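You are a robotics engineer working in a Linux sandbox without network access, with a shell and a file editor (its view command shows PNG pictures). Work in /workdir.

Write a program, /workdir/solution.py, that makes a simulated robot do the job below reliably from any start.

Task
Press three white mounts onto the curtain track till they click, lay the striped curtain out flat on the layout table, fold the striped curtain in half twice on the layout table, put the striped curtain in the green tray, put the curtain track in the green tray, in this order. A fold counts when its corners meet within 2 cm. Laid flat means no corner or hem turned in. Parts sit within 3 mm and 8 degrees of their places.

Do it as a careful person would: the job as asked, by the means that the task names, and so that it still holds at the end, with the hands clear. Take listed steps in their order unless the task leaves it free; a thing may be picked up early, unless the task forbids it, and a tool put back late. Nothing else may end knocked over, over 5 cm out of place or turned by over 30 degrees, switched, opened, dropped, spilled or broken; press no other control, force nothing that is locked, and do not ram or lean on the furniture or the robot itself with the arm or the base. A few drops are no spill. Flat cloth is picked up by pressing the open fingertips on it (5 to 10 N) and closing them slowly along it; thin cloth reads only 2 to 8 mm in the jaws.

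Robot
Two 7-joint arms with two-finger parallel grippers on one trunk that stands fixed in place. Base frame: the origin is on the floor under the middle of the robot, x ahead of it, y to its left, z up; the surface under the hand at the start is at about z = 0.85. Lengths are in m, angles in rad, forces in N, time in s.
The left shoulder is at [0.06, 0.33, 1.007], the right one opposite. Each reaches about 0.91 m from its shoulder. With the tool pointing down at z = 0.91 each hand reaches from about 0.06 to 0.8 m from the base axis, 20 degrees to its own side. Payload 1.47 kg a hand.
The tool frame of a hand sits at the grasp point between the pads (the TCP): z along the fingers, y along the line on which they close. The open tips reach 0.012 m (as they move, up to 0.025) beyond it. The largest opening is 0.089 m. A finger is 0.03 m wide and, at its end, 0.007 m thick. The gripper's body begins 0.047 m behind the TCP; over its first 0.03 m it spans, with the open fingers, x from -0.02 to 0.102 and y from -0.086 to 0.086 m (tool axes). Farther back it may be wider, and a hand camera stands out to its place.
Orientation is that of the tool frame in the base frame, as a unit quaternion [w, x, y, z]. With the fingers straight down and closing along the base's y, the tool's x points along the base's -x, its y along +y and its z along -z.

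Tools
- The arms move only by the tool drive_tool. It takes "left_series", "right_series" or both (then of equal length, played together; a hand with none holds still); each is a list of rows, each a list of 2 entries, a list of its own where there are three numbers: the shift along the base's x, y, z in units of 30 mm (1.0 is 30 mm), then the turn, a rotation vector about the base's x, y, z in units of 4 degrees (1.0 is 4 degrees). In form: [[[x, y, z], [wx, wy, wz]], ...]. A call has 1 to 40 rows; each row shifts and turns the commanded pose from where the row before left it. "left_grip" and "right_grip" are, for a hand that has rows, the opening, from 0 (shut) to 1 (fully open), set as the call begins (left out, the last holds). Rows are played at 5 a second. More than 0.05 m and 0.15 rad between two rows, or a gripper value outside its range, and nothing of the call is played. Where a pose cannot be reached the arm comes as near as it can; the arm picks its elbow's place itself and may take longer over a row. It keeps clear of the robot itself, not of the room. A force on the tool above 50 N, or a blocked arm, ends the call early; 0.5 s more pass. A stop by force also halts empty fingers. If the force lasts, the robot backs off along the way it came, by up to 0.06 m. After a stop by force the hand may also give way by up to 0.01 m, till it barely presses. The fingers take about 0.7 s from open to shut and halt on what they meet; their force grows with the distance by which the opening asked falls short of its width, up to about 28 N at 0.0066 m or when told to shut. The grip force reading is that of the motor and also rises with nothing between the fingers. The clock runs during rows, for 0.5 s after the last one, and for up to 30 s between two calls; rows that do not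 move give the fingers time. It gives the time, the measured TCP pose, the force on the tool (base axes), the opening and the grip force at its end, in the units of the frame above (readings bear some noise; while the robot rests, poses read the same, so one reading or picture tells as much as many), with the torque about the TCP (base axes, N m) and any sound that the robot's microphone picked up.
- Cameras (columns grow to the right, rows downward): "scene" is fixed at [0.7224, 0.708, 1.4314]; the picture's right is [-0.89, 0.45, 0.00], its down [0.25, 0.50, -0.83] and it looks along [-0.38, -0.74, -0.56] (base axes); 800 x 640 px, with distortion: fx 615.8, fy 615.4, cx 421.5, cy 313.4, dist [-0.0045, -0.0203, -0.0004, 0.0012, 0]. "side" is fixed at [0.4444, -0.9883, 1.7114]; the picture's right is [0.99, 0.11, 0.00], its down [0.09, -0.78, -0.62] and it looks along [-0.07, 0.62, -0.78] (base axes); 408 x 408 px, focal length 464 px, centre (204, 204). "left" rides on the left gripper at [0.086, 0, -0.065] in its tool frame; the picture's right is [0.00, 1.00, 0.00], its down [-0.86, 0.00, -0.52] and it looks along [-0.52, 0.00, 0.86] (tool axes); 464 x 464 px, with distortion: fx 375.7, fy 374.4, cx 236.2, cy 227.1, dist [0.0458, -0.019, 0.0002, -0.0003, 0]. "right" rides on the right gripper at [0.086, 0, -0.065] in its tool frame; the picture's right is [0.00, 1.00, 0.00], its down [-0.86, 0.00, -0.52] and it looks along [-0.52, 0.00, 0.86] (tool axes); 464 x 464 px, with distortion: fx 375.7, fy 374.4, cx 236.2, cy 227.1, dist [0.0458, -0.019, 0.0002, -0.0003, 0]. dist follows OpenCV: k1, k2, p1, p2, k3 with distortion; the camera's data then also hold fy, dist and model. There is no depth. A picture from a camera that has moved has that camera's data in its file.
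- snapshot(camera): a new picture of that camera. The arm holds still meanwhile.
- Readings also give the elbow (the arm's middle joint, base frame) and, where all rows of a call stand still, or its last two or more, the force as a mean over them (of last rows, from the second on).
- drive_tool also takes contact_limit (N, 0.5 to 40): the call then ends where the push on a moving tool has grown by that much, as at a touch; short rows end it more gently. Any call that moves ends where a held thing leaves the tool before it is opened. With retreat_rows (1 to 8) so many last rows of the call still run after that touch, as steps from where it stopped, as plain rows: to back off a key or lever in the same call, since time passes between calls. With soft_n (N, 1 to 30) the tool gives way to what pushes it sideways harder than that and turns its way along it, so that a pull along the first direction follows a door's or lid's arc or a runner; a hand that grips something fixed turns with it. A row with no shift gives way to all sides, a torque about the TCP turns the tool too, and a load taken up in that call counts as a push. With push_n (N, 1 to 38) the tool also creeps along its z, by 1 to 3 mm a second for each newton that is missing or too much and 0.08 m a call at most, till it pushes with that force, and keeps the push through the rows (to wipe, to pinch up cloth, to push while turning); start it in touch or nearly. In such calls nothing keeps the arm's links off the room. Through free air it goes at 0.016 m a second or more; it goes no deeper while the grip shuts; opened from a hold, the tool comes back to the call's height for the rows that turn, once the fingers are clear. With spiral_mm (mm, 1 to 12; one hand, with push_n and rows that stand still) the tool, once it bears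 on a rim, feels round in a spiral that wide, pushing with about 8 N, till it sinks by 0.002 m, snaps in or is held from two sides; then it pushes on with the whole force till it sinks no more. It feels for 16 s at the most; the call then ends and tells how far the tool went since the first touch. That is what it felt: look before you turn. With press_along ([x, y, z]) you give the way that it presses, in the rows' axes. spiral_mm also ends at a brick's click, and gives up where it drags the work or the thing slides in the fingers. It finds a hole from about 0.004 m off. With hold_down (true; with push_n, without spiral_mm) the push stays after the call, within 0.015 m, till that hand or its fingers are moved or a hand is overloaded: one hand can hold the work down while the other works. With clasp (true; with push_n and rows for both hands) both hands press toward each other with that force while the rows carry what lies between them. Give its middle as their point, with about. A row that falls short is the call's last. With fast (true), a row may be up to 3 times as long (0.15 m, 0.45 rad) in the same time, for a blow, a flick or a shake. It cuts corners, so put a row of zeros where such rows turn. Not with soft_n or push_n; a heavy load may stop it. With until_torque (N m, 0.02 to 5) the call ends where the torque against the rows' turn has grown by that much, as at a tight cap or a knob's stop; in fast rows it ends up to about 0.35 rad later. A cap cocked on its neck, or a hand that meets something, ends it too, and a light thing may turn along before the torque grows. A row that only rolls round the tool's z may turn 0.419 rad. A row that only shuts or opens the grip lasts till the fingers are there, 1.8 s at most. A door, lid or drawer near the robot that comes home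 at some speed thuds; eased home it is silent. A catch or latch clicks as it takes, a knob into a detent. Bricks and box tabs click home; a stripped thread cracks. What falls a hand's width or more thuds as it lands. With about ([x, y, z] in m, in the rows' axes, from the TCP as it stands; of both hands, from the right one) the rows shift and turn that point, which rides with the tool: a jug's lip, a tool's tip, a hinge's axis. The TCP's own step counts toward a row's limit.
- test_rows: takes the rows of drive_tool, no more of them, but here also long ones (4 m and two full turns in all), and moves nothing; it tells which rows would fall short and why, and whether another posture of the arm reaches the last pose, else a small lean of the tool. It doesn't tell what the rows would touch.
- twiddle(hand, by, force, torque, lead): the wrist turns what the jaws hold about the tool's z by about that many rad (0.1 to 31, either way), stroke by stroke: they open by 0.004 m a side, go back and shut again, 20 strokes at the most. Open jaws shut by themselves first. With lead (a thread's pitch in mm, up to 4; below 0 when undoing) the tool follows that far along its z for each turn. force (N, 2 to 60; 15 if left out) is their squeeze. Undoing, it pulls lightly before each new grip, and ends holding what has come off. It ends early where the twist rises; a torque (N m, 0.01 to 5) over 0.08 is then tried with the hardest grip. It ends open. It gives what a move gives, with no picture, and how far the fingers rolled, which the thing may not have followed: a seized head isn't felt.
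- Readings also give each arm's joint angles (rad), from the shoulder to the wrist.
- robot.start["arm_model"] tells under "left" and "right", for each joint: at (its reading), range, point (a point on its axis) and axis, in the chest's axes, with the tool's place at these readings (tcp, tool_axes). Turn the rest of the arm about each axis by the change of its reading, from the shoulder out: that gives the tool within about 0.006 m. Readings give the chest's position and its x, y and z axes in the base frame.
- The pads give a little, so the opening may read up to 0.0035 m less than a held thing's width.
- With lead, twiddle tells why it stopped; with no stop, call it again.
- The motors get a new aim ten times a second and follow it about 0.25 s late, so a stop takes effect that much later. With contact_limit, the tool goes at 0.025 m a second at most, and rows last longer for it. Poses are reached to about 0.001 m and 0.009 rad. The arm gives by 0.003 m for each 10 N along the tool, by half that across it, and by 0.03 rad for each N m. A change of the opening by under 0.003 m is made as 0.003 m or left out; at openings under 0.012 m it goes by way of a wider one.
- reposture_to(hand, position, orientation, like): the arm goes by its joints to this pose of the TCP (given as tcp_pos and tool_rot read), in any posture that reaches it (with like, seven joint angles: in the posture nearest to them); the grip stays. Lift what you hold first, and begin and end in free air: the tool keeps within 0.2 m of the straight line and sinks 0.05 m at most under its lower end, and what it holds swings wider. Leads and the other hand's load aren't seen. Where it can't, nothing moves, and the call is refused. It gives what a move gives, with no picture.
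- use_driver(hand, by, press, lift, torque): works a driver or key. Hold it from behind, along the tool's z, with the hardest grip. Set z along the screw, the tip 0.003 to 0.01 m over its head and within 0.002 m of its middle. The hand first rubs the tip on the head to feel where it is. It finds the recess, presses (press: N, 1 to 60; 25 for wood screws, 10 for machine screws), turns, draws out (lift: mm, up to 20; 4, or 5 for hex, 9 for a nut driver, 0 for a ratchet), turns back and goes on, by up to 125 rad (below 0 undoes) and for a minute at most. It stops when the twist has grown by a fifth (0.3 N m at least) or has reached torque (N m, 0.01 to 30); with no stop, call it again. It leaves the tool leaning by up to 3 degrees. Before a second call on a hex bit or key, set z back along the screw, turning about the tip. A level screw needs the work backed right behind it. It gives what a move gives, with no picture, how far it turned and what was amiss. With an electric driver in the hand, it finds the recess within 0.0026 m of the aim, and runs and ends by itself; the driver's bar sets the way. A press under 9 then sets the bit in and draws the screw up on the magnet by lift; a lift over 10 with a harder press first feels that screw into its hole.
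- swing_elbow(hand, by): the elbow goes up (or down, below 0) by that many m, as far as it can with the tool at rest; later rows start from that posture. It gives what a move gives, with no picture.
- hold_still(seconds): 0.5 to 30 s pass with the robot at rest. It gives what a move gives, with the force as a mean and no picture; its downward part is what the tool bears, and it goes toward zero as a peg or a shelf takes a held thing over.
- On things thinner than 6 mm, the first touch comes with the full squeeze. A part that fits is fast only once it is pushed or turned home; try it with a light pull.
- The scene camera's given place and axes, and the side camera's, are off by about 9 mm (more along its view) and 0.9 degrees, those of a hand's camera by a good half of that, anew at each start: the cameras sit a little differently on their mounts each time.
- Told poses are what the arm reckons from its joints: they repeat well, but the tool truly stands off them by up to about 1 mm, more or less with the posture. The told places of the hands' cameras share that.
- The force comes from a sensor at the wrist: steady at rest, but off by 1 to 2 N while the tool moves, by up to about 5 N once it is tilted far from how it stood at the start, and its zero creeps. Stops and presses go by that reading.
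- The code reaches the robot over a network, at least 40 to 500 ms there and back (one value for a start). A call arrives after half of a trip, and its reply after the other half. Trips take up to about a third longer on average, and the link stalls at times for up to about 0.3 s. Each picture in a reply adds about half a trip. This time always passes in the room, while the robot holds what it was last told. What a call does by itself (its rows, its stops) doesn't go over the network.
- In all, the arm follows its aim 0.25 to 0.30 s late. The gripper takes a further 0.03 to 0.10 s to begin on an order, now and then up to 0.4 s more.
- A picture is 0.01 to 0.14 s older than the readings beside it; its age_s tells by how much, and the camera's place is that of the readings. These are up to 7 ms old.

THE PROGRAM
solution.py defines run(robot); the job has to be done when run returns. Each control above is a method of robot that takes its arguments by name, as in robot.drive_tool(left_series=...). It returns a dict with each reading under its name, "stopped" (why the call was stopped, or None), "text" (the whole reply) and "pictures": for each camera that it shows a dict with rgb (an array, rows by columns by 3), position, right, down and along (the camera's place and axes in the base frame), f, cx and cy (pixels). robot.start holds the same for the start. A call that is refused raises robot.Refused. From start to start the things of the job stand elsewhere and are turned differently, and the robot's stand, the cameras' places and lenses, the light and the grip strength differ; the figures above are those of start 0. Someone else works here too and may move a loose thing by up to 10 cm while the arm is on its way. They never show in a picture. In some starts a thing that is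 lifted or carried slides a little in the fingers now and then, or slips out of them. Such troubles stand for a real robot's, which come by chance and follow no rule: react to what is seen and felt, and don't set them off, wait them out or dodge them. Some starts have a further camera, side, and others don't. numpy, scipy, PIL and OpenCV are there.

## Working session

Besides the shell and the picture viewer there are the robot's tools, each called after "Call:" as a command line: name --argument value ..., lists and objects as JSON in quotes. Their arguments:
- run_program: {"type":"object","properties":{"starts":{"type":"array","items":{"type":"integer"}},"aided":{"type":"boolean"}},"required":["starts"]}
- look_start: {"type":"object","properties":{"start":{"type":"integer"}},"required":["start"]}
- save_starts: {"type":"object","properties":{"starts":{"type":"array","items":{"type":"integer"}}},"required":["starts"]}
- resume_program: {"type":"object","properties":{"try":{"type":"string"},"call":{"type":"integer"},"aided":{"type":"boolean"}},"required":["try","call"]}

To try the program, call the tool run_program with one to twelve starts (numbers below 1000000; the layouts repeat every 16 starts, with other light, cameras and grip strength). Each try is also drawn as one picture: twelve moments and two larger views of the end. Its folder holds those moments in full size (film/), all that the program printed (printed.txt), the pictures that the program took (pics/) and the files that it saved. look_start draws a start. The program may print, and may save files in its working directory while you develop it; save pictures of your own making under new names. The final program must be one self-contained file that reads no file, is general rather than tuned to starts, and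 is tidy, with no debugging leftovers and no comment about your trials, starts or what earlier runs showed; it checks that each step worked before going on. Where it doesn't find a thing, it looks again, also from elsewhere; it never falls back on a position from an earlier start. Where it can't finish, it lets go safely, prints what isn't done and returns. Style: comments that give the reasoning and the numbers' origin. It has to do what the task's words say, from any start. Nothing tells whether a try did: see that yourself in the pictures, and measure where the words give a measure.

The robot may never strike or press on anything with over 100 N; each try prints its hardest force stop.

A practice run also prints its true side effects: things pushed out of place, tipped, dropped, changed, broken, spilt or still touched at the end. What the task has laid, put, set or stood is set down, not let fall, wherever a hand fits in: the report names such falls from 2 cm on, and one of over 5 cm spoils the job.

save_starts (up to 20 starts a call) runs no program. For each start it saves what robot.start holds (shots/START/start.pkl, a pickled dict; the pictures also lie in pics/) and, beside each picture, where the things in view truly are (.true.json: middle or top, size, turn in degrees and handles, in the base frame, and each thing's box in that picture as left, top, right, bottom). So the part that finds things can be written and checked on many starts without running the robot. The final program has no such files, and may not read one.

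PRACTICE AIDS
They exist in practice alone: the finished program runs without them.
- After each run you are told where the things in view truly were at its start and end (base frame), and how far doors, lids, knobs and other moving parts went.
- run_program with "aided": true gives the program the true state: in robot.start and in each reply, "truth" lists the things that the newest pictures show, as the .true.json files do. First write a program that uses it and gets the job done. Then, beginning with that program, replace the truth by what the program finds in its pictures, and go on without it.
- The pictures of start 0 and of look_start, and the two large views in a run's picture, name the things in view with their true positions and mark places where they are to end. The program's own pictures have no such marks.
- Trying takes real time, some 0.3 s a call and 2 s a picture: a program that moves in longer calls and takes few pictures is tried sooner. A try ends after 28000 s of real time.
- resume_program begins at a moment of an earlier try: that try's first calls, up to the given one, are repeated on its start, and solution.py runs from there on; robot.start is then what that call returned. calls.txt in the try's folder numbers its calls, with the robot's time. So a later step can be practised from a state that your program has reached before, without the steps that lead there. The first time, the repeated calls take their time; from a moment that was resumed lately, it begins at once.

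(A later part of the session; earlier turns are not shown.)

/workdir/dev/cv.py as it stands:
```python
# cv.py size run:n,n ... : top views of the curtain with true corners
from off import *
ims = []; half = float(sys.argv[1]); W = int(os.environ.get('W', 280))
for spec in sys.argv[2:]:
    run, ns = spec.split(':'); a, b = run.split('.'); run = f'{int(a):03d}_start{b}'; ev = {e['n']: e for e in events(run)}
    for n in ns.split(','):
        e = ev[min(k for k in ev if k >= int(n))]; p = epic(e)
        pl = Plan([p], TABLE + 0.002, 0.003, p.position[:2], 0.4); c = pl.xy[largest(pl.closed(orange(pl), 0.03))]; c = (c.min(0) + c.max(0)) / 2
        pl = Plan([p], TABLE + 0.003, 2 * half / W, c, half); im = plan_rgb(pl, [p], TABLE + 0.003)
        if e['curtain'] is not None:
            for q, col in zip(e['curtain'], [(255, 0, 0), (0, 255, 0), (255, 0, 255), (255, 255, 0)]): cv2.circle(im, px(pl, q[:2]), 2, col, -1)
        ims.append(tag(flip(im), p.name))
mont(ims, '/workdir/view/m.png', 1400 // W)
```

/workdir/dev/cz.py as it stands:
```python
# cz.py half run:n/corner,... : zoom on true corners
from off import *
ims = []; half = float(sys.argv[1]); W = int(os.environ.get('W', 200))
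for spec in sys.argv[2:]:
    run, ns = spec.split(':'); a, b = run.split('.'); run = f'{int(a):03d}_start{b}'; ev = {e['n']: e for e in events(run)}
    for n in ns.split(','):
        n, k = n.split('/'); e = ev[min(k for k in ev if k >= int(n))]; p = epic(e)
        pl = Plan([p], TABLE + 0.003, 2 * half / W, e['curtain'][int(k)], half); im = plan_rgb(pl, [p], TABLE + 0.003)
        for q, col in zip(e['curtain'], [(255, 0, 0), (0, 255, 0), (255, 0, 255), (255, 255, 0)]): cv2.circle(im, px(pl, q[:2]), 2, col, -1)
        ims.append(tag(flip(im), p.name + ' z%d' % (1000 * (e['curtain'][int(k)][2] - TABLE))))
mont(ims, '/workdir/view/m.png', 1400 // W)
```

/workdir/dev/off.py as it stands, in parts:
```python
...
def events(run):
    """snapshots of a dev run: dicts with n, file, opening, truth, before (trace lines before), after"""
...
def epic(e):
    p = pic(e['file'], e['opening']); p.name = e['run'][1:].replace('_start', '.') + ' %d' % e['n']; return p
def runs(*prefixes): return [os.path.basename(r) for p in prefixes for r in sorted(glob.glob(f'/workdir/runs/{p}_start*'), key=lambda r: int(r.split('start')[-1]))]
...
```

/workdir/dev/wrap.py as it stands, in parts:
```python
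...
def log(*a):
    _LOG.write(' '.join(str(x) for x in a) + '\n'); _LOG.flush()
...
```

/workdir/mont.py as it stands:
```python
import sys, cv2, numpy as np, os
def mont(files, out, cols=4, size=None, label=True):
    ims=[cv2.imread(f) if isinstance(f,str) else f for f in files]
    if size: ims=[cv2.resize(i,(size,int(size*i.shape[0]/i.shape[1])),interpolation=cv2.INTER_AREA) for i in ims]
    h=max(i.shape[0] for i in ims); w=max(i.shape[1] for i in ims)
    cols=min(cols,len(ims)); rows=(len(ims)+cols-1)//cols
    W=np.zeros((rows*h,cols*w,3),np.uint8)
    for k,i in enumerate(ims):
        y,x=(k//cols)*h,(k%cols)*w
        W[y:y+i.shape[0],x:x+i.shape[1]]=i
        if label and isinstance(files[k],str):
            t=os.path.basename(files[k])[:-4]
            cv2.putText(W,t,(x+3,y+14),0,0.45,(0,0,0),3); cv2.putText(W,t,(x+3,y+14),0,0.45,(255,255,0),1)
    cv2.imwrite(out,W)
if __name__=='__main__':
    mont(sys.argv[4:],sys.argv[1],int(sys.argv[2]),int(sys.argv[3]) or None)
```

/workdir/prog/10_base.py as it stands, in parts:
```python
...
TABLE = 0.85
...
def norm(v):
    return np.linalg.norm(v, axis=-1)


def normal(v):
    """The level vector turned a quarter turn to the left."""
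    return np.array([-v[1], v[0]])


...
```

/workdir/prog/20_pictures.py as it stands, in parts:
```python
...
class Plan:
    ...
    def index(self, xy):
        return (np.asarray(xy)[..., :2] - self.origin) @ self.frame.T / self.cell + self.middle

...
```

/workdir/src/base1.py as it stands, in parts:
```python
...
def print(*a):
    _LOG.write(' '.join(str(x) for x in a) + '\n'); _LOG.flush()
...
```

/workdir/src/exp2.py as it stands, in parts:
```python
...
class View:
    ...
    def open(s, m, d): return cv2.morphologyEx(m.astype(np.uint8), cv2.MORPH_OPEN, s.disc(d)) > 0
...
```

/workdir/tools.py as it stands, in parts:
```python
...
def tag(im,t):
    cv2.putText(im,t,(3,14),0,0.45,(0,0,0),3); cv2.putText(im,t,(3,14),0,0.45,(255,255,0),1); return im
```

```bash
cd /workdir/dev; python3 cv.py 0.26 58.5:149,167,185,203,213,231,247,261 58.17:235,253,269,293 58.25:199,215,229
```

```text
(no output)
```

View /workdir/view/m.png

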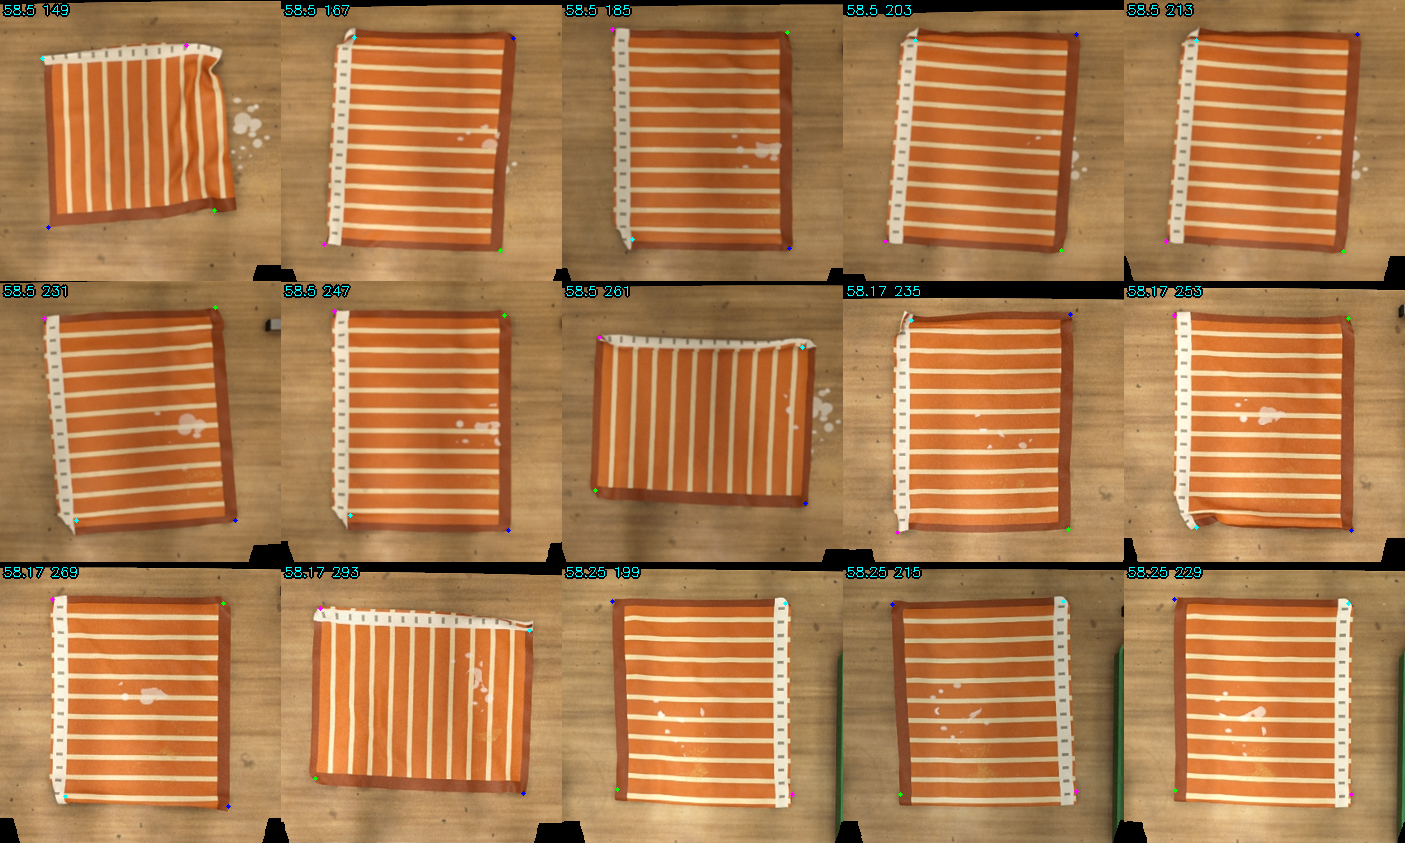

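```bash
cd /workdir/dev; W=230 python3 cz.py 0.06 58.5:149/3,167/3,185/3,203/3,231/3,247/3,261/3 58.17:217/3,235/3,253/3,269/3,293/3 58.16:238/3,253/3,271/3,290/3 58.25:185/1,199/1; python3 ls.py 058_start25 172 199 -a -c | cut -c1-260
```

```text
 [172 snaps {camera: left} t=278]
172 < cloth flaw .207 rag .027 box [[.423 .21] [.434 .329] [.303 .532] [.225 .367]] corners []
172 > drag
172 > pinch {left: [.429  .2793 .879 ] yaw=1.5707 } .035
 [173 drive l7 r7 {fast: True g: .39 g: .39} t=281]
 [174 drive l2 {} t=282] | l [.4294 .2795 .9445] F[.0 .0 -.1] w.0352 gf0.1
 [175 drive l3 {} t=284] | l [.4292 .2793 .8798] F[-.2 .0 -.5] w.0352 gf0.1
    T curtain [[.318 .487 .851] [.221 .371 .851] [.444 .332 .851] [.392 .444 .851]] top .922 open .23
 [176 drive l2 {push_n: 7} t=285] | l [.4299 .2786 .8767] F[-1.3 .9 5.4] w.0357 gf1.3
 [177 drive l2 {push_n: 7 g: .0} t=287] | l [.4301 .2787 .8773] F[-.2 -.3 7.1] w.008 gf27.5
    T curtain [[.318 .487 .851] [.221 .371 .851] [.45 .324 .866] [.392 .444 .851]] top .921 open .23
 [178 drive l3 {} t=288] | l [.4289 .2786 .882] F[-.1 .2 -.3] w.0076 gf26.2
    T curtain [[.318 .487 .851] [.221 .371 .851] [.45 .324 .858] [.392 .444 .851]] top .921 open .23
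 [179 drive l17 {} t=292] | l [.4596 -.1801 .9049] F[-.1 .3 -.1] w.0076 gf26.8
    T curtain [[.295 .182 .851] [.318 .079 .851] [.486 -.142 .886] [.597 .111 .851]] top .896 open .48
 [180 drive l1 {g: .67} t=294] | l [.4591 -.1799 .9044] F[-.2 .1 -.3] w.0605 gf0.0
    T curtain [[.295 .182 .851] [.318 .079 .851] [.507 -.18 .855] [.597 .111 .851]] top .889 open .5
 [181 drive l2 {} t=295]
 [182 drive l11 r11 {fast: True g: 1.0 g: 1.0} t=298]
 [183 snaps {camera: left} t=298]
 [184 drive l5 r5 {fast: True g: 1.0 g: 1.0} t=301]
 [185 snaps {camera: left} t=301]
185 < cloth flaw .140 rag .018 box [[.325 -.002] [.465 -.229] [.606 .12] [.3 .189]] corners [([.599 .107] 1 ([.301 .18] None]
185 > lay
185 > pinch {left: [.3121 .1697 .879 ] yaw=3.9693  right: [.5873 .1019 .879 ] yaw=-4.3268 }
 [186 drive l10 r10 {fast: True g: .45 g: .45} t=304]
 [187 drive l2 r2 {} t=306] | l [.3114 .1692 .9451] F[.0 .0 -.5] w.0396 gf0.1 | r [.5866 .1013 .9447] F[-.4 .1 .0] w.04 gf0.1
 [188 drive l3 r3 {} t=307] | l [.3121 .1699 .8787] F[-.1 -.2 -.3] w.0396 gf0.0 | r [.5873 .1022 .8794] F[-.3 -.1 .1] w.04 gf0.1
    T curtain [[.294 .179 .851] [.318 .079 .851] [.507 -.18 .855] [.597 .111 .851]] top .889 open .5
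 [189 drive l2 r2 {push_n: 7} t=308] | l [.313 .1692 .8757] F[-.6 .2 3.7] w.04 gf0.2 | r [.5874 .1019 .8747] F[-.3 .1 1.4] w.04 gf0.1
 [190 drive l2 r2 {push_n: 7 g: .0 g: .0} t=310] | l [.3133 .1689 .8764] F[-.9 1.1 7.6] w.0016 gf27.7 | r [.5879 .1023 .8751] F[-2.1 -1.1 7.2] w.0016 gf27.6
    T curtain [[.307 .164 .855] [.318 .079 .851] [.514 -.176 .851] [.587 .107 .851]] top .888 open .53
 [191 drive l3 r3 {} t=312] | l [.3123 .1702 .8799] F[-.1 .0 -.5] w.0016 gf27.9 | r [.5877 .1023 .8779] F[-.4 .2 -.2] w.0016 gf27.9
    T curtain [[.306 .165 .859] [.318 .079 .851] [.514 -.176 .851] [.587 .107 .854]] top .888 open .54
 [192 drive l25 r25 {} t=318] | l [.2045 .1336 1.2857] F[.2 .2 -.5] w.0016 gf28.6 | r [.2054 -.1356 1.2861] F[-.2 .1 -.4] w.0016 gf28.0
    T curtain [[.204 .141 1.265] [.189 .151 .875] [.195 -.172 .871] [.206 -.131 1.262]] top 1.271 open .12
 [193 drive l1 r1 {contact_limit: 3} t=320] STOP r touch | l [.2053 .1551 1.2856] F[-.1 -2.0 -.3] w.0016 gf27.4 | r [.2051 -.154 1.2851] F[-.2 2.0 .0] w.0016 gf28.4
    T curtain [[.205 .162 1.265] [.213 .169 .874] [.222 -.15 .862] [.206 -.149 1.261]] top 1.271 open .05
 [194 drive l3 r3 {} t=321] | l [.2071 .1531 1.2847] F[-.3 -.9 -.3] w.0016 gf27.8 | r [.2065 -.1531 1.2849] F[-.4 1.1 -.2] w.0016 gf28.5
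    T curtain [[.207 .161 1.264] [.209 .169 .872] [.226 -.151 .862] [.207 -.148 1.26]] top 1.27 open .06
 [195 drive l21 r21 {} t=326] | l [.6461 .1525 .8864] F[.2 -2.2 -.5] w.0016 gf27.7 | r [.6449 -.1524 .8862] F[-.5 2.0 .0] w.0016 gf27.9
    T curtain [[.64 .158 .866] [.316 .164 .851] [.307 -.161 .851] [.649 -.15 .862]] top .872 open .9
 [196 drive l1 r1 {g: .67 g: .67} t=327] | l [.6455 .1528 .8862] F[.1 -.1 -.5] w.06 gf0.0 | r [.645 -.1532 .8869] F[-.6 -.2 .0] w.0596 gf0.0
    T curtain [[.665 .173 .857] [.316 .164 .851] [.307 -.161 .851] [.662 -.148 .851]] top .861 open .91
 [197 drive l2 r2 {} t=329]
 [198 drive l10 r10 {fast: True g: 1.0 g: 1.0} t=332]
 [199 snaps {camera: left} t=332]
199 < cloth flaw .032 rag .005 box [[.279 -.158] [.669 -.157] [.669 .173] [.294 .164]] corners [([.665 -.161] 1 ([.669 .169] None]
199 > lay
199 > pinch {left: [.66  .1601 .879 ] yaw=5.4532  right: [ .6579 -.1507 .879 ] yaw=-2.5532 }
```

View /workdir/view/m.png

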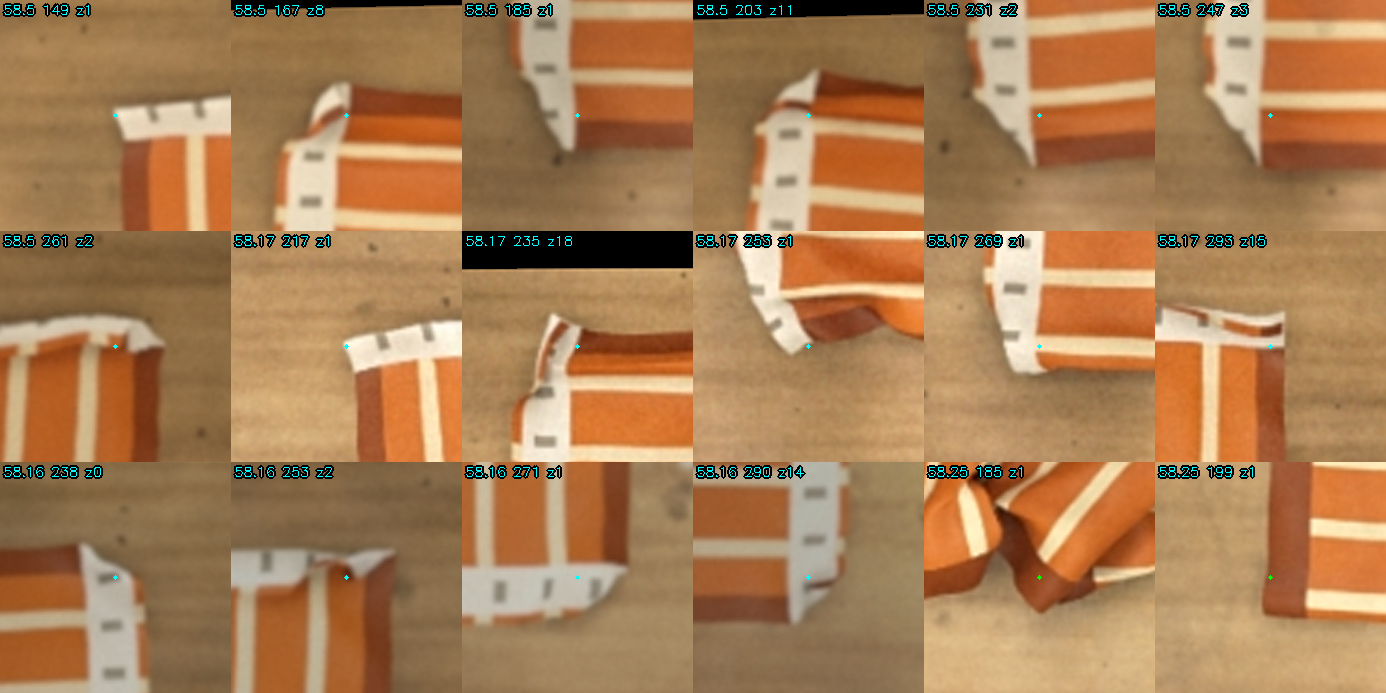

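```bash
cd /workdir/dev; cat > hang.py <<'E'
import sys, re, glob, ast, numpy as np
for r in sorted(glob.glob(f'/workdir/runs/{sys.argv[1]}_start*'), key=lambda r: int(r.split('start')[-1])):
    L = open(r + '/log.txt').read().split('\n'); c = None; st = None
    for i, l in enumerate(L):
        if 'T curtain' in l: c = np.array(ast.literal_eval(l[l.index('[['):l.index(']]') + 2])); op = l.split()[-1]
        if l.startswith('[') : n = l.split()[0][1:]
        if 'contact_limit\': 3}' in l: st = 0
        elif st is not None and l.startswith('['):
            st += 1
            if st == 2:
                top = np.argsort(-c[:, 2])[:2]; pairs = []
                for t in top:
                    b = [k for k in ((t + 1) % 4, (t - 1) % 4) if k not in top]
                    if b: pairs.append('%d>%d %s' % (t, b[0], ((c[b[0]] - c[t]) * 1000).round().astype(int).tolist()) + ' z%d' % (1000 * (c[b[0]][2] - .85)))
                s = f"{r.split('start')[-1]:>2} {n} " + '  '.join(pairs) + '  w%d' % (1000 * np.linalg.norm(c[top[0]] - c[top[1]]))
        if st and l.startswith('< cloth'):
            print(s, '->', op, 'sides', [int(1000 * np.linalg.norm(c[k] - c[k - 3])) for k in range(4)]); st = None
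E
python3 hang.py 058
```

```text
 3 359 3>0 [6, 8, -308] z23  2>1 [-11, 54, -298] z19  w406 -> 0.96 sides [404, 329, 402, 319]
 3 373 2>3 [-15, -4, -393] z23  1>0 [-30, 21, -375] z28  w296 -> 0.98 sides [405, 319, 409, 332]
 5 145 2>1 [10, -41, -305] z33  3>0 [-3, -5, -309] z21  w269 -> 0.77 sides [309, 312, 269, 314]
 5 159 3>2 [4, 79, -359] z51  0>1 [-7, 32, -381] z28  w272 -> 0.97 sides [393, 326, 387, 296]
 5 177 1>0 [9, -42, -373] z46  2>3 [4, -29, -365] z44  w279 -> 0.98 sides [401, 325, 391, 293]
 5 195 0>1 [-2, -10, -379] z34  3>2 [18, 27, -359] z40  w280 -> 0.97 sides [401, 326, 377, 298]
 5 223 1>0 [25, -47, -363] z54  2>3 [13, -43, -359] z51  w290 -> 0.98 sides [396, 318, 379, 295]
 5 243 2>3 [13, -28, -373] z52  1>0 [19, -27, -381] z37  w294 -> 1.0 sides [400, 316, 379, 294]
 5 257 2>1 [5, -4, -296] z46  3>0 [-1, -20, -295] z36  w377 -> 0.91 sides [391, 284, 378, 291]
 5 271 2>1 [9, -24, -278] z69  3>0 [18, -12, -249] z47  w348 -> 0.74 sides [334, 216, 349, 249]
 7 175 0>1 [-8, 2, -388] z27  3>2 [14, -16, -387] z22  w299 -> 0.97 sides [405, 326, 398, 321]
 7 280 3>0 [-67, 68, -267] z69  2>1 [-34, -22, -238] z94  w400 -> 0.75 sides [408, 201, 371, 227]
 7 294 3>2 [-35, 63, -354] z86  0>1 [-20, 38, -360] z50  w218 -> 0.83 sides [401, 235, 388, 279]
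 7 308 1>2 [19, 20, -298] z33  0>3 [16, -14, -288] z41  w364 -> 0.98 sides [397, 321, 406, 326]
12 208 2>1 [1, -46, -306] z25  3>0 [7, 33, -250] z60  w332 -> 0.76 sides [286, 315, 320, 249]
12 222 1>0 [15, 0, -411] z13  2>3 [25, 7, -378] z37  w306 -> 0.98 sides [410, 330, 386, 325]
13 146 3>0 [-21, 12, -307] z24  2>1 [3, -10, -286] z22  w344 -> 0.86 sides [357, 283, 350, 323]
13 160 3>2 [3, 17, -369] z42  0>1 [-6, 5, -386] z24  w295 -> 0.98 sides [398, 323, 402, 313]
14 198 0>1 [-5, -8, -397] z26  3>2 [3, -21, -388] z21  w300 -> 0.97 sides [408, 326, 400, 322]
15 179 3>0 [-5, 3, -308] z22  2>1 [-36, -55, -296] z30  w300 -> 0.83 sides [357, 297, 278, 316]
15 193 0>1 [-3, 4, -382] z29  3>2 [-28, 19, -374] z37  w289 -> 0.96 sides [401, 319, 400, 313]
16 234 0>1 [2, -13, -384] z29  3>2 [-2, -45, -371] z39  w288 -> 0.93 sides [351, 322, 391, 315]
16 249 2>1 [-21, -30, -304] z36  3>0 [12, -26, -299] z32  w380 -> 0.89 sides [396, 291, 380, 287]
16 263 0>3 [16, 26, -298] z36  1>2 [6, 44, -286] z47  w367 -> 0.97 sides [383, 319, 381, 285]
16 281 2>3 [-18, 32, -377] z46  1>0 [-17, 24, -364] z58  w293 -> 0.97 sides [387, 321, 386, 287]
17 213 3>0 [0, -2, -309] z20  2>1 [11, -39, -291] z36  w311 -> 0.82 sides [344, 291, 308, 316]
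17 227 3>2 [-12, 36, -375] z35  0>1 [-8, 17, -380] z29  w283 -> 0.96 sides [398, 317, 396, 294]
17 245 1>0 [30, -51, -375] z46  2>3 [17, -52, -386] z24  w299 -> 0.94 sides [394, 323, 395, 287]
17 265 2>3 [22, -19, -391] z32  1>0 [8, -17, -384] z29  w302 -> 0.92 sides [377, 318, 366, 303]
17 289 2>1 [11, 11, -300] z46  3>0 [23, 11, -301] z23  w373 -> 0.96 sides [388, 316, 389, 303]
17 303 3>0 [28, 6, -294] z35  2>1 [-2, -24, -289] z36  w404 -> 0.91 sides [392, 279, 391, 263]
25 195 0>1 [2, 8, -392] z22  3>2 [19, -3, -398] z12  w309 -> 0.91 sides [349, 325, 355, 321]
25 211 0>1 [14, 20, -390] z29  3>2 [26, -8, -389] z21  w294 -> 0.91 sides [352, 327, 353, 319]
25 225 0>1 [4, 12, -392] z24  3>2 [21, -13, -390] z20  w299 -> 0.92 sides [355, 327, 354, 322]
25 239 0>1 [1, 17, -380] z30  3>2 [21, -6, -390] z20  w301 -> 0.91 sides [352, 327, 353, 321]
```

```bash
cd /workdir/dev; cat > folds.py <<'E'
# corners after each fold, in the frame of the piece: u along the second fold's motion, v away from the first crease
from off import *
for r in runs(sys.argv[1]):
    L = open(f'/workdir/runs/{r}/log.txt').read().split('\n'); c = None; box = None
    for l in L:
        if 'T curtain' in l: c = np.array(ast.literal_eval(l[l.index('[['):l.index(']]') + 2]))
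        if l.startswith('[') : n = l.split()[0][1:]
        if l.startswith('< cloth'): box = np.array(ast.literal_eval(l[l.index('[['):l.index(']]') + 2]))
        if l.startswith('FOLD'):
            k = int(l.split()[1]); m = box.mean(0)
            if k == 1:
                s = box[1] - box[0] if norm(box[1] - box[0]) > norm(box[2] - box[1]) else box[2] - box[1]
                u = s / norm(s) * np.sign(s[1]); v = normal(u) * np.sign(normal(u) @ (c[:, :2].mean(0) - m))
                order = np.array(sorted(range(4), key=lambda i: ((c[i, :2] - m) @ u < 0, c[i, 2] * (1 if (c[i, :2] - m) @ u > 0 else -1))))
            o = c[order[0], :2]
            print(r.split('start')[-1], n, 'F%d' % k, 'L1..L4 =', order.tolist(), ' '.join('(%d,%d,z%d)' % (1000 * (q[:2] - o) @ u, 1000 * (q[:2] - o) @ v, 1000 * (q[2] - TABLE)) for q in c[order]))
E
python3 folds.py 058; W=280 python3 cv.py 0.2 58.7:201,222,338,359 58.14:224,245 58.13:190,212 58.12:252 58.3:403
```

```text
3 403 F1 L1..L4 = [1, 0, 3, 2] (0,0,z1) (24,-34,z2) (-286,40,z11) (-307,16,z1)
3 424 F2 L1..L4 = [1, 0, 3, 2] (0,0,z1) (26,-27,z5) (19,31,z1) (-39,8,z14)
7 201 F1 L1..L4 = [0, 1, 3, 2] (0,0,z1) (6,-8,z8) (-325,-8,z8) (-318,0,z5)
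7 222 F2 L1..L4 = [0, 1, 3, 2] (0,0,z1) (6,-4,z1) (11,-12,z11) (21,8,z6)
7 338 F1 L1..L4 = [2, 3, 0, 1] (0,0,z1) (-1,-5,z6) (-325,-6,z11) (-330,-2,z1)
7 359 F2 L1..L4 = [2, 3, 0, 1] (0,0,z1) (-1,-3,z2) (23,2,z7) (14,-5,z16)
12 252 F1 L1..L4 = [2, 3, 0, 1] (0,0,z1) (-3,-21,z2) (-320,-49,z2) (-332,-1,z1)
12 273 F2 L1..L4 = [2, 3, 0, 1] (0,0,z1) (-4,-18,z2) (-100,-158,z2) (5,3,z17)
13 190 F1 L1..L4 = [2, 3, 1, 0] (0,0,z1) (-21,-25,z1) (-315,-2,z12) (-326,3,z1)
13 212 F2 L1..L4 = [2, 3, 1, 0] (0,0,z1) (-20,-27,z1) (16,3,z1) (8,4,z14)
14 224 F1 L1..L4 = [0, 1, 3, 2] (0,0,z1) (3,-12,z9) (-325,-8,z9) (-317,1,z5)
14 245 F2 L1..L4 = [0, 1, 3, 2] (0,0,z1) (4,-12,z8) (14,-20,z17) (33,-1,z10)
15 223 F1 L1..L4 = [3, 2, 0, 1] (0,0,z1) (30,27,z3) (-302,22,z1) (-296,28,z1)
15 244 F2 L1..L4 = [3, 2, 0, 1] (0,0,z1) (28,27,z1) (38,28,z12) (43,39,z14)
```

View /workdir/view/m.png

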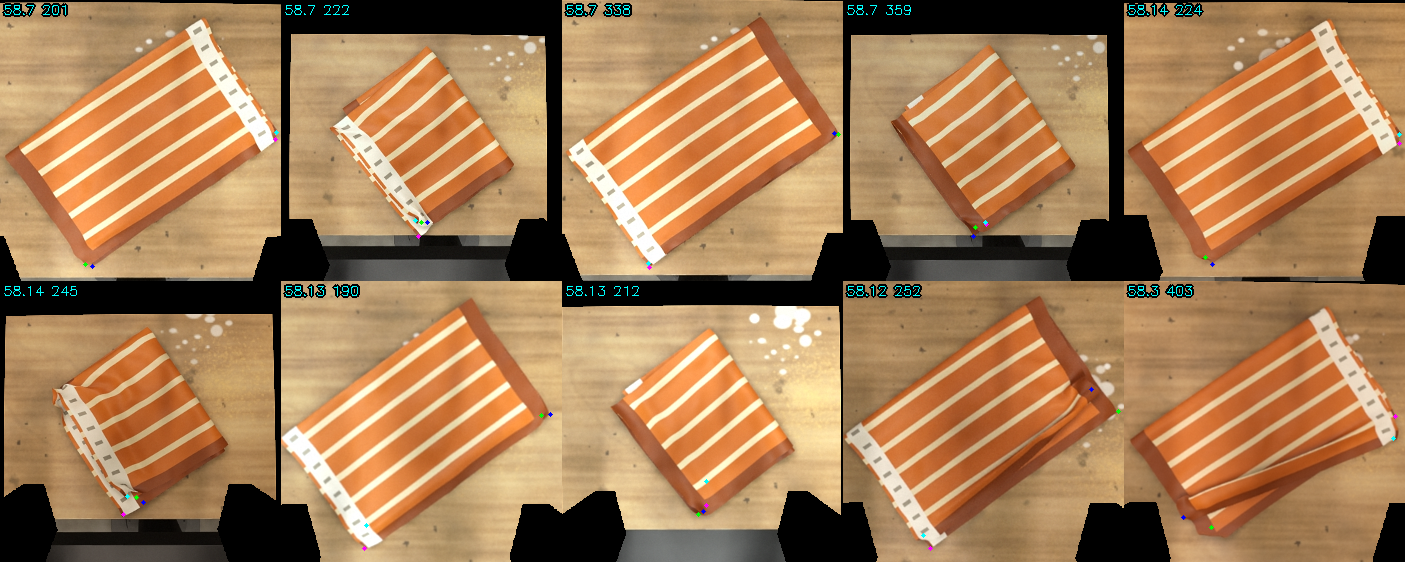

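```bash
cd /workdir/dev; cat > t20.py <<'E'
from off import *
ims = []
for spec in sys.argv[1:]:
    run, ns = spec.split(':'); a, b = run.split('.'); run = f'{int(a):03d}_start{b}'; ev = {e['n']: e for e in events(run)}
    for n in ns.split(','):
        e = ev[min(k for k in ev if k >= int(n))]; p = epic(e)
        ims.append(tag(cv2.resize(p.rgb[..., ::-1].copy(), (700, 700), interpolation=cv2.INTER_CUBIC), p.name))
mont(ims, '/workdir/view/m.png', 2)
E
python3 t20.py 58.14:245,234; python3 ls.py 058_start14 224 245 -a -c | grep snaps
```

```text
 [224 snaps {camera: left} t=362]
 [236 snaps {camera: left} t=381]
 [237 snaps {camera: right} t=381]
 [243 snaps {camera: left} t=391]
 [245 snaps {camera: left} t=394]
```

View /workdir/view/m.png

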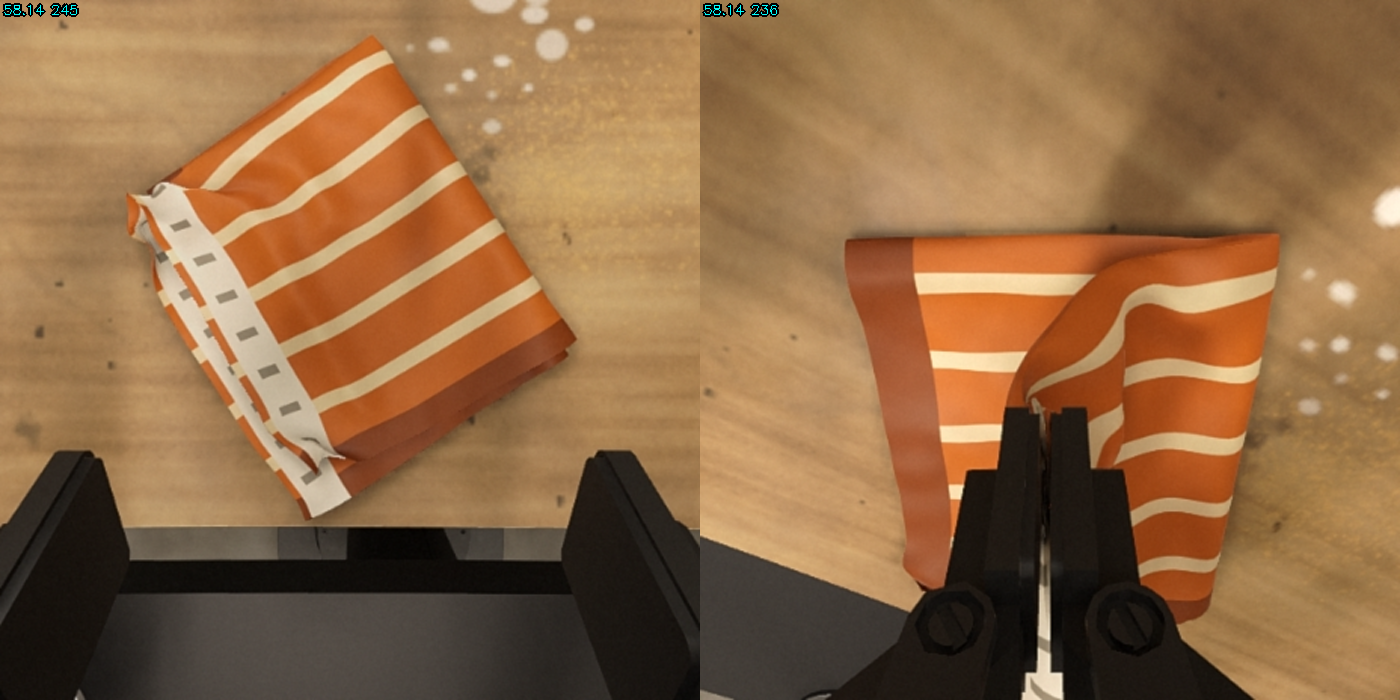

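```bash
cd /workdir; python3 -c "
import cv2, numpy as np, glob
a = cv2.imread('start0/pics/000_scene.png'); fs = sorted(glob.glob('runs/058_start25/film/*')); print(fs)
b = cv2.imread('start0/pics/000_side.png'); b = cv2.resize(b, (640, 640))
cv2.imwrite('view/m.png', np.hstack([a, b]))"; grep -h "edge" runs/058_start*/log.txt | awk '{print $NF}' | sort -n | awk '{printf "%.3f ", $1}' | cut -c1-600
```

```text
['runs/058_start25/film/00_0s.png', 'runs/058_start25/film/01_28s.png', 'runs/058_start25/film/02_68s.png', 'runs/058_start25/film/03_89s.png', 'runs/058_start25/film/04_115s.png', 'runs/058_start25/film/05_162s.png', 'runs/058_start25/film/06_200s.png', 'runs/058_start25/film/07_294s.png', 'runs/058_start25/film/08_367s.png', 'runs/058_start25/film/09_455s.png', 'runs/058_start25/film/10_627s.png', 'runs/058_start25/film/11_682s.png']
0.174 0.176 0.176 0.176 0.176 0.178 0.180 0.180 0.180 0.180 0.182 0.182 0.182 0.182 0.182 0.184 0.184 0.184 0.184 0.184 0.184 0.184 0.186 0.186 0.186 0.186 0.186 0.186 0.186 0.186 0.186 0.186 0.186 0.188 0.188 0.188 0.188 0.188 0.190 0.190 0.190 0.190 0.190 0.190 0.190 0.192 0.202 0.202 0.202 0.202 0.202 0.202 0.202 0.202 0.202 0.202 0.202 0.202 0.202 0.202 0.204 0.204 0.204 0.204 0.204 0.204 0.204 0.204 0.204 0.204 0.250 0.250 0.250 0.250 0.250 0.250 0.250 0.250 0.250 0.250 0.250 0.250 0.250 0.250 0.250 0.250 0.250 0.250 0.250 0.250 0.250 0.250 0.250 0.250 0.250 0.252 0.252 0.252 0.252 0.252 
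```

View /workdir/view/m.png

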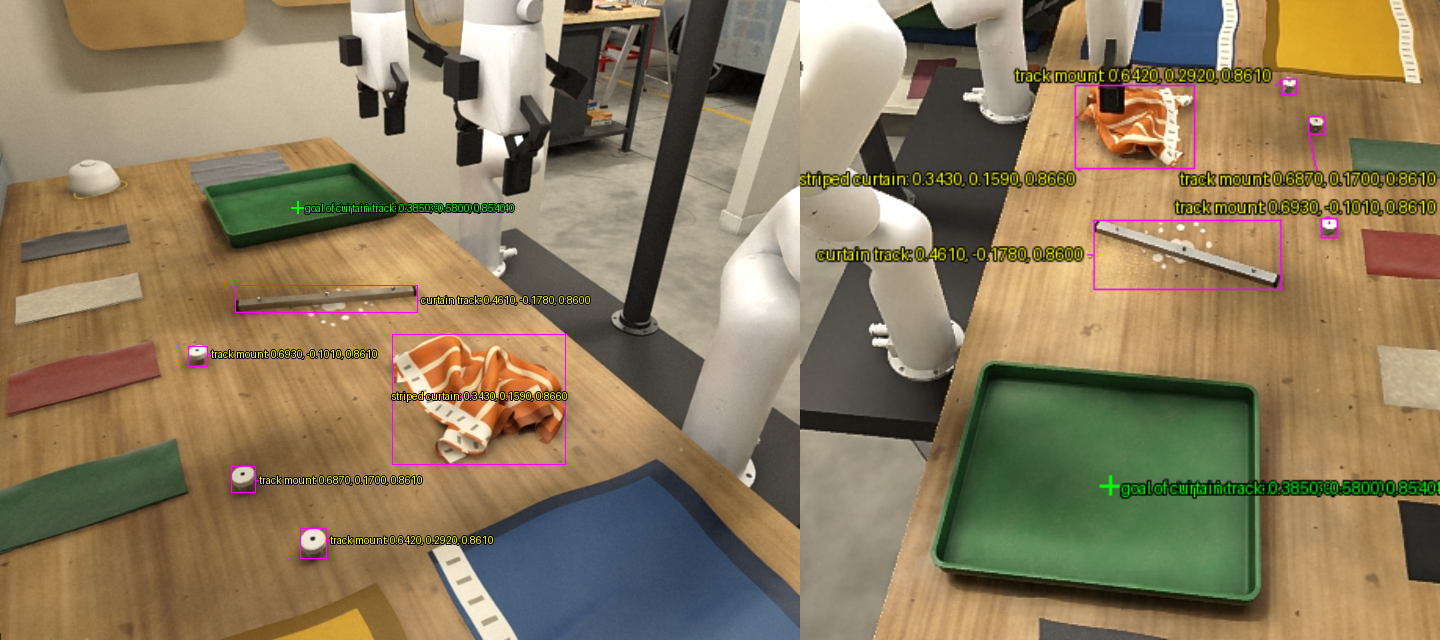

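```bash
cd /workdir/dev; cat > hang2.py <<'E'
import sys, re, glob, ast, numpy as np
for r in sorted(glob.glob(f'/workdir/runs/{sys.argv[1]}_start*'), key=lambda r: int(r.split('start')[-1])):
    on = False
    for l in open(r + '/log.txt'):
        if l.startswith('['): n = l.split()[0][1:]
        if l.startswith('> first_fold'): on = True
        if on and 'T curtain' in l:
            c = np.array(ast.literal_eval(l[l.index('[['):l.index(']]') + 2]))
            if c[:, 2].max() > 1.2:
                top = np.argsort(-c[:, 2])[:2]; e = c[top[0]] - c[top[1]]; e[2] = 0; e /= np.linalg.norm(e); e *= np.sign(e[1]); f = np.array([e[1], -e[0], 0]); m = c[top].mean(0)
                print(r.split('start')[-1], n, *['%d:(fwd %d, side %d, z %d)' % (k, 1000 * (c[k] - m) @ f, 1000 * (c[k] - m) @ e, 1000 * (c[k] - m)[2]) for k in range(4)]); on = False
E
python3 hang2.py 058; python3 ls.py 058_start13 172 190 -a -c | grep -A1 "drive" | cut -c1-170 | grep "T curtain"
```

```text
3 388 0:(fwd 0, side 145, z -7) 1:(fwd 28, side 153, z -371) 2:(fwd 19, side -159, z -375) 3:(fwd 0, side -145, z 7)
7 186 0:(fwd 19, side 164, z -385) 1:(fwd 0, side 153, z 4) 2:(fwd 0, side -153, z -4) 3:(fwd 6, side -155, z -381)
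7 323 0:(fwd 0, side -154, z 2) 1:(fwd 35, side -135, z -391) 2:(fwd -11, side 173, z -391) 3:(fwd 0, side 154, z -3)
12 237 0:(fwd 0, side -154, z 0) 1:(fwd 13, side -158, z -384) 2:(fwd 28, side 162, z -373) 3:(fwd 0, side 154, z 0)
13 175 0:(fwd 28, side -158, z -380) 1:(fwd 0, side -152, z 4) 2:(fwd 0, side 152, z -4) 3:(fwd 40, side 144, z -380)
14 209 0:(fwd 10, side 170, z -382) 1:(fwd 0, side 151, z 2) 2:(fwd 0, side -151, z -2) 3:(fwd 6, side -149, z -381)
15 208 0:(fwd 14, side -165, z -375) 1:(fwd 0, side -153, z 0) 2:(fwd 0, side 153, z 1) 3:(fwd 27, side 135, z -370)
    T curtain [[.677 -.151 .863] [.3 -.149 .858] [.299 .157 .851] [.679 .162 .866]] top .866 open .97
    T curtain [[.677 -.151 .863] [.299 -.15 .862] [.297 .157 .855] [.678 .162 .866]] top .866 open .97
    T curtain [[.446 -.188 .878] [.419 -.199 1.263] [.249 .054 1.254] [.287 .07 .878]] top 1.264 open .09
    T curtain [[.425 -.202 .851] [.642 -.046 .991] [.469 .204 .983] [.271 .052 .851]] top .993 open .67
    T curtain [[.425 -.202 .851] [.503 -.142 .956] [.332 .111 .949] [.271 .052 .851]] top .959 open .5
    T curtain [[.425 -.202 .851] [.435 -.189 .872] [.256 .057 .863] [.268 .053 .851]] top .873 open .48
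    T curtain [[.425 -.204 .851] [.425 -.197 .867] [.239 .057 .853] [.268 .053 .851]] top .868 open .49
    T curtain [[.426 -.208 .851] [.425 -.197 .86] [.236 .055 .851] [.268 .053 .851]] top .867 open .5
```

```bash
cd /workdir/dev; W=233 python3 cv.py 0.22 58.3:336,349 58.5:122,135 58.7:152,165 58.11:126,139 58.12:131,144 58.13:123,136 58.14:175,188 58.15:156,169 58.16:213,224 58.17:190,203 58.25:172,185 58.11:149 58.12:154
```

```text
(no output)
```

View /workdir/view/m.png

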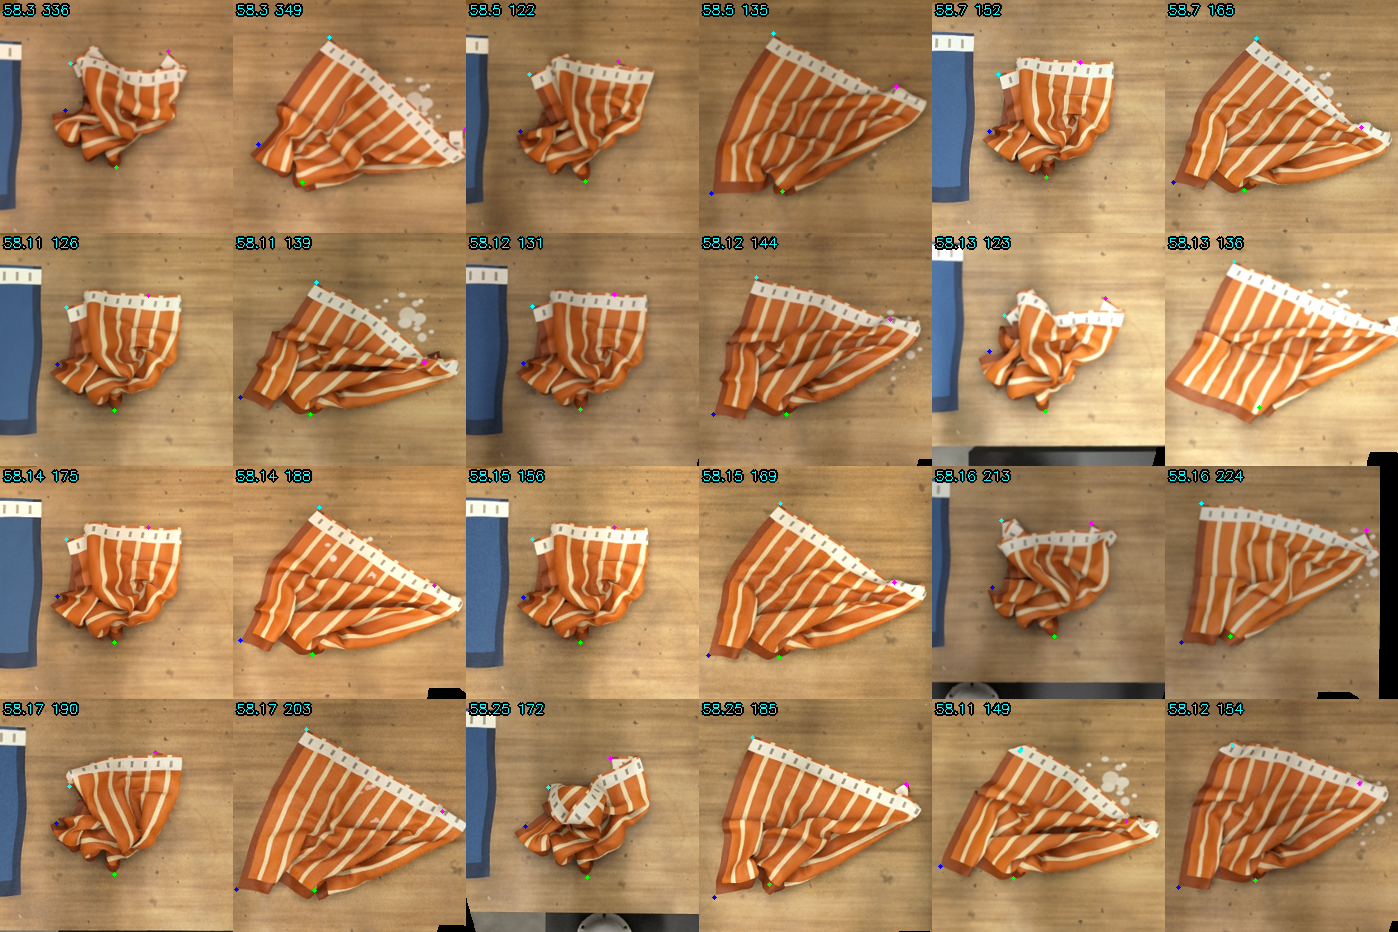

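```bash
cd /workdir/dev; W=230 python3 cz.py 0.07 58.3:349/0 58.5:135/0 58.7:165/0 58.11:139/0,149/0 58.12:144/0,154/0 58.13:136/0 58.14:188/0 58.15:169/0 58.16:224/0 58.17:203/0 58.25:185/0 58.11:139/3,149/3 58.12:144/3,154/3; python3 ls.py 058_start11 139 149 -a -c | cut -c1-230;  python3 ls.py 058_start12 144 151 -a -c | cut -c1-230; python3 ls.py 058_start17 203 203 -a -c | cut -c1-300
```

```text
 [139 snaps {camera: left} t=198]
139 < cloth flaw .157 rag .015 box [[.384 -.03] [.454 -.222] [.628 .064] [.393 .22]] corners [([.625 .063] 1 ([.408 .204] None ([.384 .155] None]
139 > lay
139 > pinch {left: [.4129 .1893 .879 ] yaw=3.4585  right: [.6112 .06  .879 ] yaw=-4.4791 }
 [140 drive l10 r10 {fast: True g: .45 g: .45} t=202]
 [141 drive l2 r2 {} t=203] | l [.4131 .1893 .9449] F[.2 .1 .7] w.04 gf0.0 | r [.6107 .0598 .9456] F[.1 .0 .0] w.04 gf0.0
 [142 drive l3 r3 {} t=205] | l [.4119 .1895 .8789] F[-.1 .4 .8] w.04 gf0.0 | r [.6107 .0603 .8787] F[.4 .2 -.5] w.04 gf0.0
    T curtain [[.407 .205 .851] [.374 .073 .851] [.472 -.142 .865] [.624 .062 .851]] top .89 open .42
 [143 drive l2 r2 {push_n: 7} t=206] | l [.4124 .1892 .8762] F[.2 .5 3.8] w.04 gf0.1 | r [.6116 .0603 .8752] F[.2 -.1 2.5] w.04 gf0.2
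    T curtain [[.407 .205 .851] [.374 .073 .851] [.472 -.142 .865] [.624 .062 .851]] top .891 open .41
 [144 drive l2 r2 {push_n: 7 g: .0 g: .0} t=207] | l [.413 .1889 .8762] F[-.3 -.2 6.2] w.0 gf22.3 | r [.6115 .0606 .8757] F[-.8 -.1 6.3] w.0019 gf28.0
    T curtain [[.403 .219 .851] [.373 .073 .851] [.482 -.14 .858] [.612 .06 .851]] top .887 open .45
 [145 drive l3 r3 {} t=209] | l [.4121 .1893 .8809] F[.3 .6 .7] w.0 gf22.9 | r [.6111 .0604 .878] F[.1 .1 .0] w.0019 gf27.6
    T curtain [[.401 .216 .851] [.373 .073 .851] [.482 -.14 .858] [.612 .06 .853]] top .888 open .45
 [146 drive l1 r1 {g: .67 g: .67} t=210] | l [.4122 .1893 .8809] F[.2 .6 .7] w.0599 gf0.0 | r [.6111 .0604 .878] F[.1 .2 .0] w.0599 gf0.1
    T curtain [[.397 .211 .851] [.373 .073 .851] [.482 -.14 .857] [.615 .06 .85]] top .889 open .45
 [147 drive l3 r3 {} t=211]
147 < pinch False
 [148 drive l10 r10 {fast: True g: 1.0 g: 1.0} t=214]
 [149 snaps {camera: left} t=214]
149 < cloth flaw .141 rag .014 box [[.384 -.033] [.458 -.219] [.644 .067] [.385 .233]] corners [([.399 .212] None ([.376 .163] None]
149 > shake_out
149 > pinch {left: [.4085 .1893 .883 ] yaw=-1.1600 [ . -.]} .026
 [144 snaps {camera: left} t=248]
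144 < cloth flaw .148 rag .017 box [[.344 -.075] [.464 -.207] [.574 .108] [.291 .194]] corners [([.565 .106] 1 ([.308 .184] None ([.297 .13] None ([.297 .131] None]
144 > lay
144 > pinch {left: [.3159 .1714 .879 ] yaw=3.7208  right: [.553  .0996 .879 ] yaw=-4.2509 }
 [145 drive l10 r10 {fast: True g: .45 g: .45} t=252]
 [146 drive l2 r2 {} t=253] | l [.316 .1713 .9452] F[-.1 -.3 .2] w.0401 gf0.1 | r [.553 .0993 .946] F[.1 -.2 .3] w.0405 gf0.0
 [147 drive l3 r3 {} t=254] | l [.3164 .1714 .8786] F[-.3 .1 -.1] w.0401 gf0.0 | r [.5529 .0999 .879] F[.0 .0 .9] w.0405 gf0.0
 [148 drive l2 r2 {push_n: 7} t=256] | l [.317 .1711 .876] F[.1 .5 4.2] w.0401 gf0.1 | r [.5533 .0998 .875] F[-.6 -.7 3.0] w.0405 gf0.4
 [149 drive l2 r2 {push_n: 7 g: .0 g: .0} t=257] | l [.3169 .1711 .8761] F[-.8 .7 7.0] w.0 gf21.9 | r [.5539 .1004 .8759] F[-.6 -.1 6.3] w.002 gf27.8
    T curtain [[.296 .2 .851] [.305 .048 .851] [.488 -.148 .854] [.556 .097 .852]] top .884 open .51
 [150 drive l3 r3 {} t=259] | l [.3159 .1717 .8806] F[-.1 -.1 .0] w.0 gf22.6 | r [.5533 .0997 .8786] F[.0 -.2 .2] w.002 gf27.4
    T curtain [[.294 .199 .851] [.305 .048 .851] [.488 -.148 .854] [.555 .096 .855]] top .885 open .51
 [151 drive l1 r1 {g: .67 g: .67} t=260] | l [.3159 .1718 .8806] F[-.1 -.2 .0] w.0598 gf0.1 | r [.5532 .0996 .8786] F[-.1 .2 .2] w.0598 gf0.0
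    T curtain [[.293 .193 .851] [.305 .048 .851] [.488 -.148 .854] [.558 .087 .851]] top .885 open .5
 [203 snaps {camera: left} t=325]
203 < cloth flaw .119 rag .016 box [[.336 .024] [.461 -.235] [.654 .098] [.347 .231]] corners [([.647 .09] 1 ([.347 .221] None]
203 > lay
203 > pinch {left: [.6251 .087  .879 ] yaw=4.2073  right: [ .4681 -.197  .879 ] yaw=-5.2173 }
```

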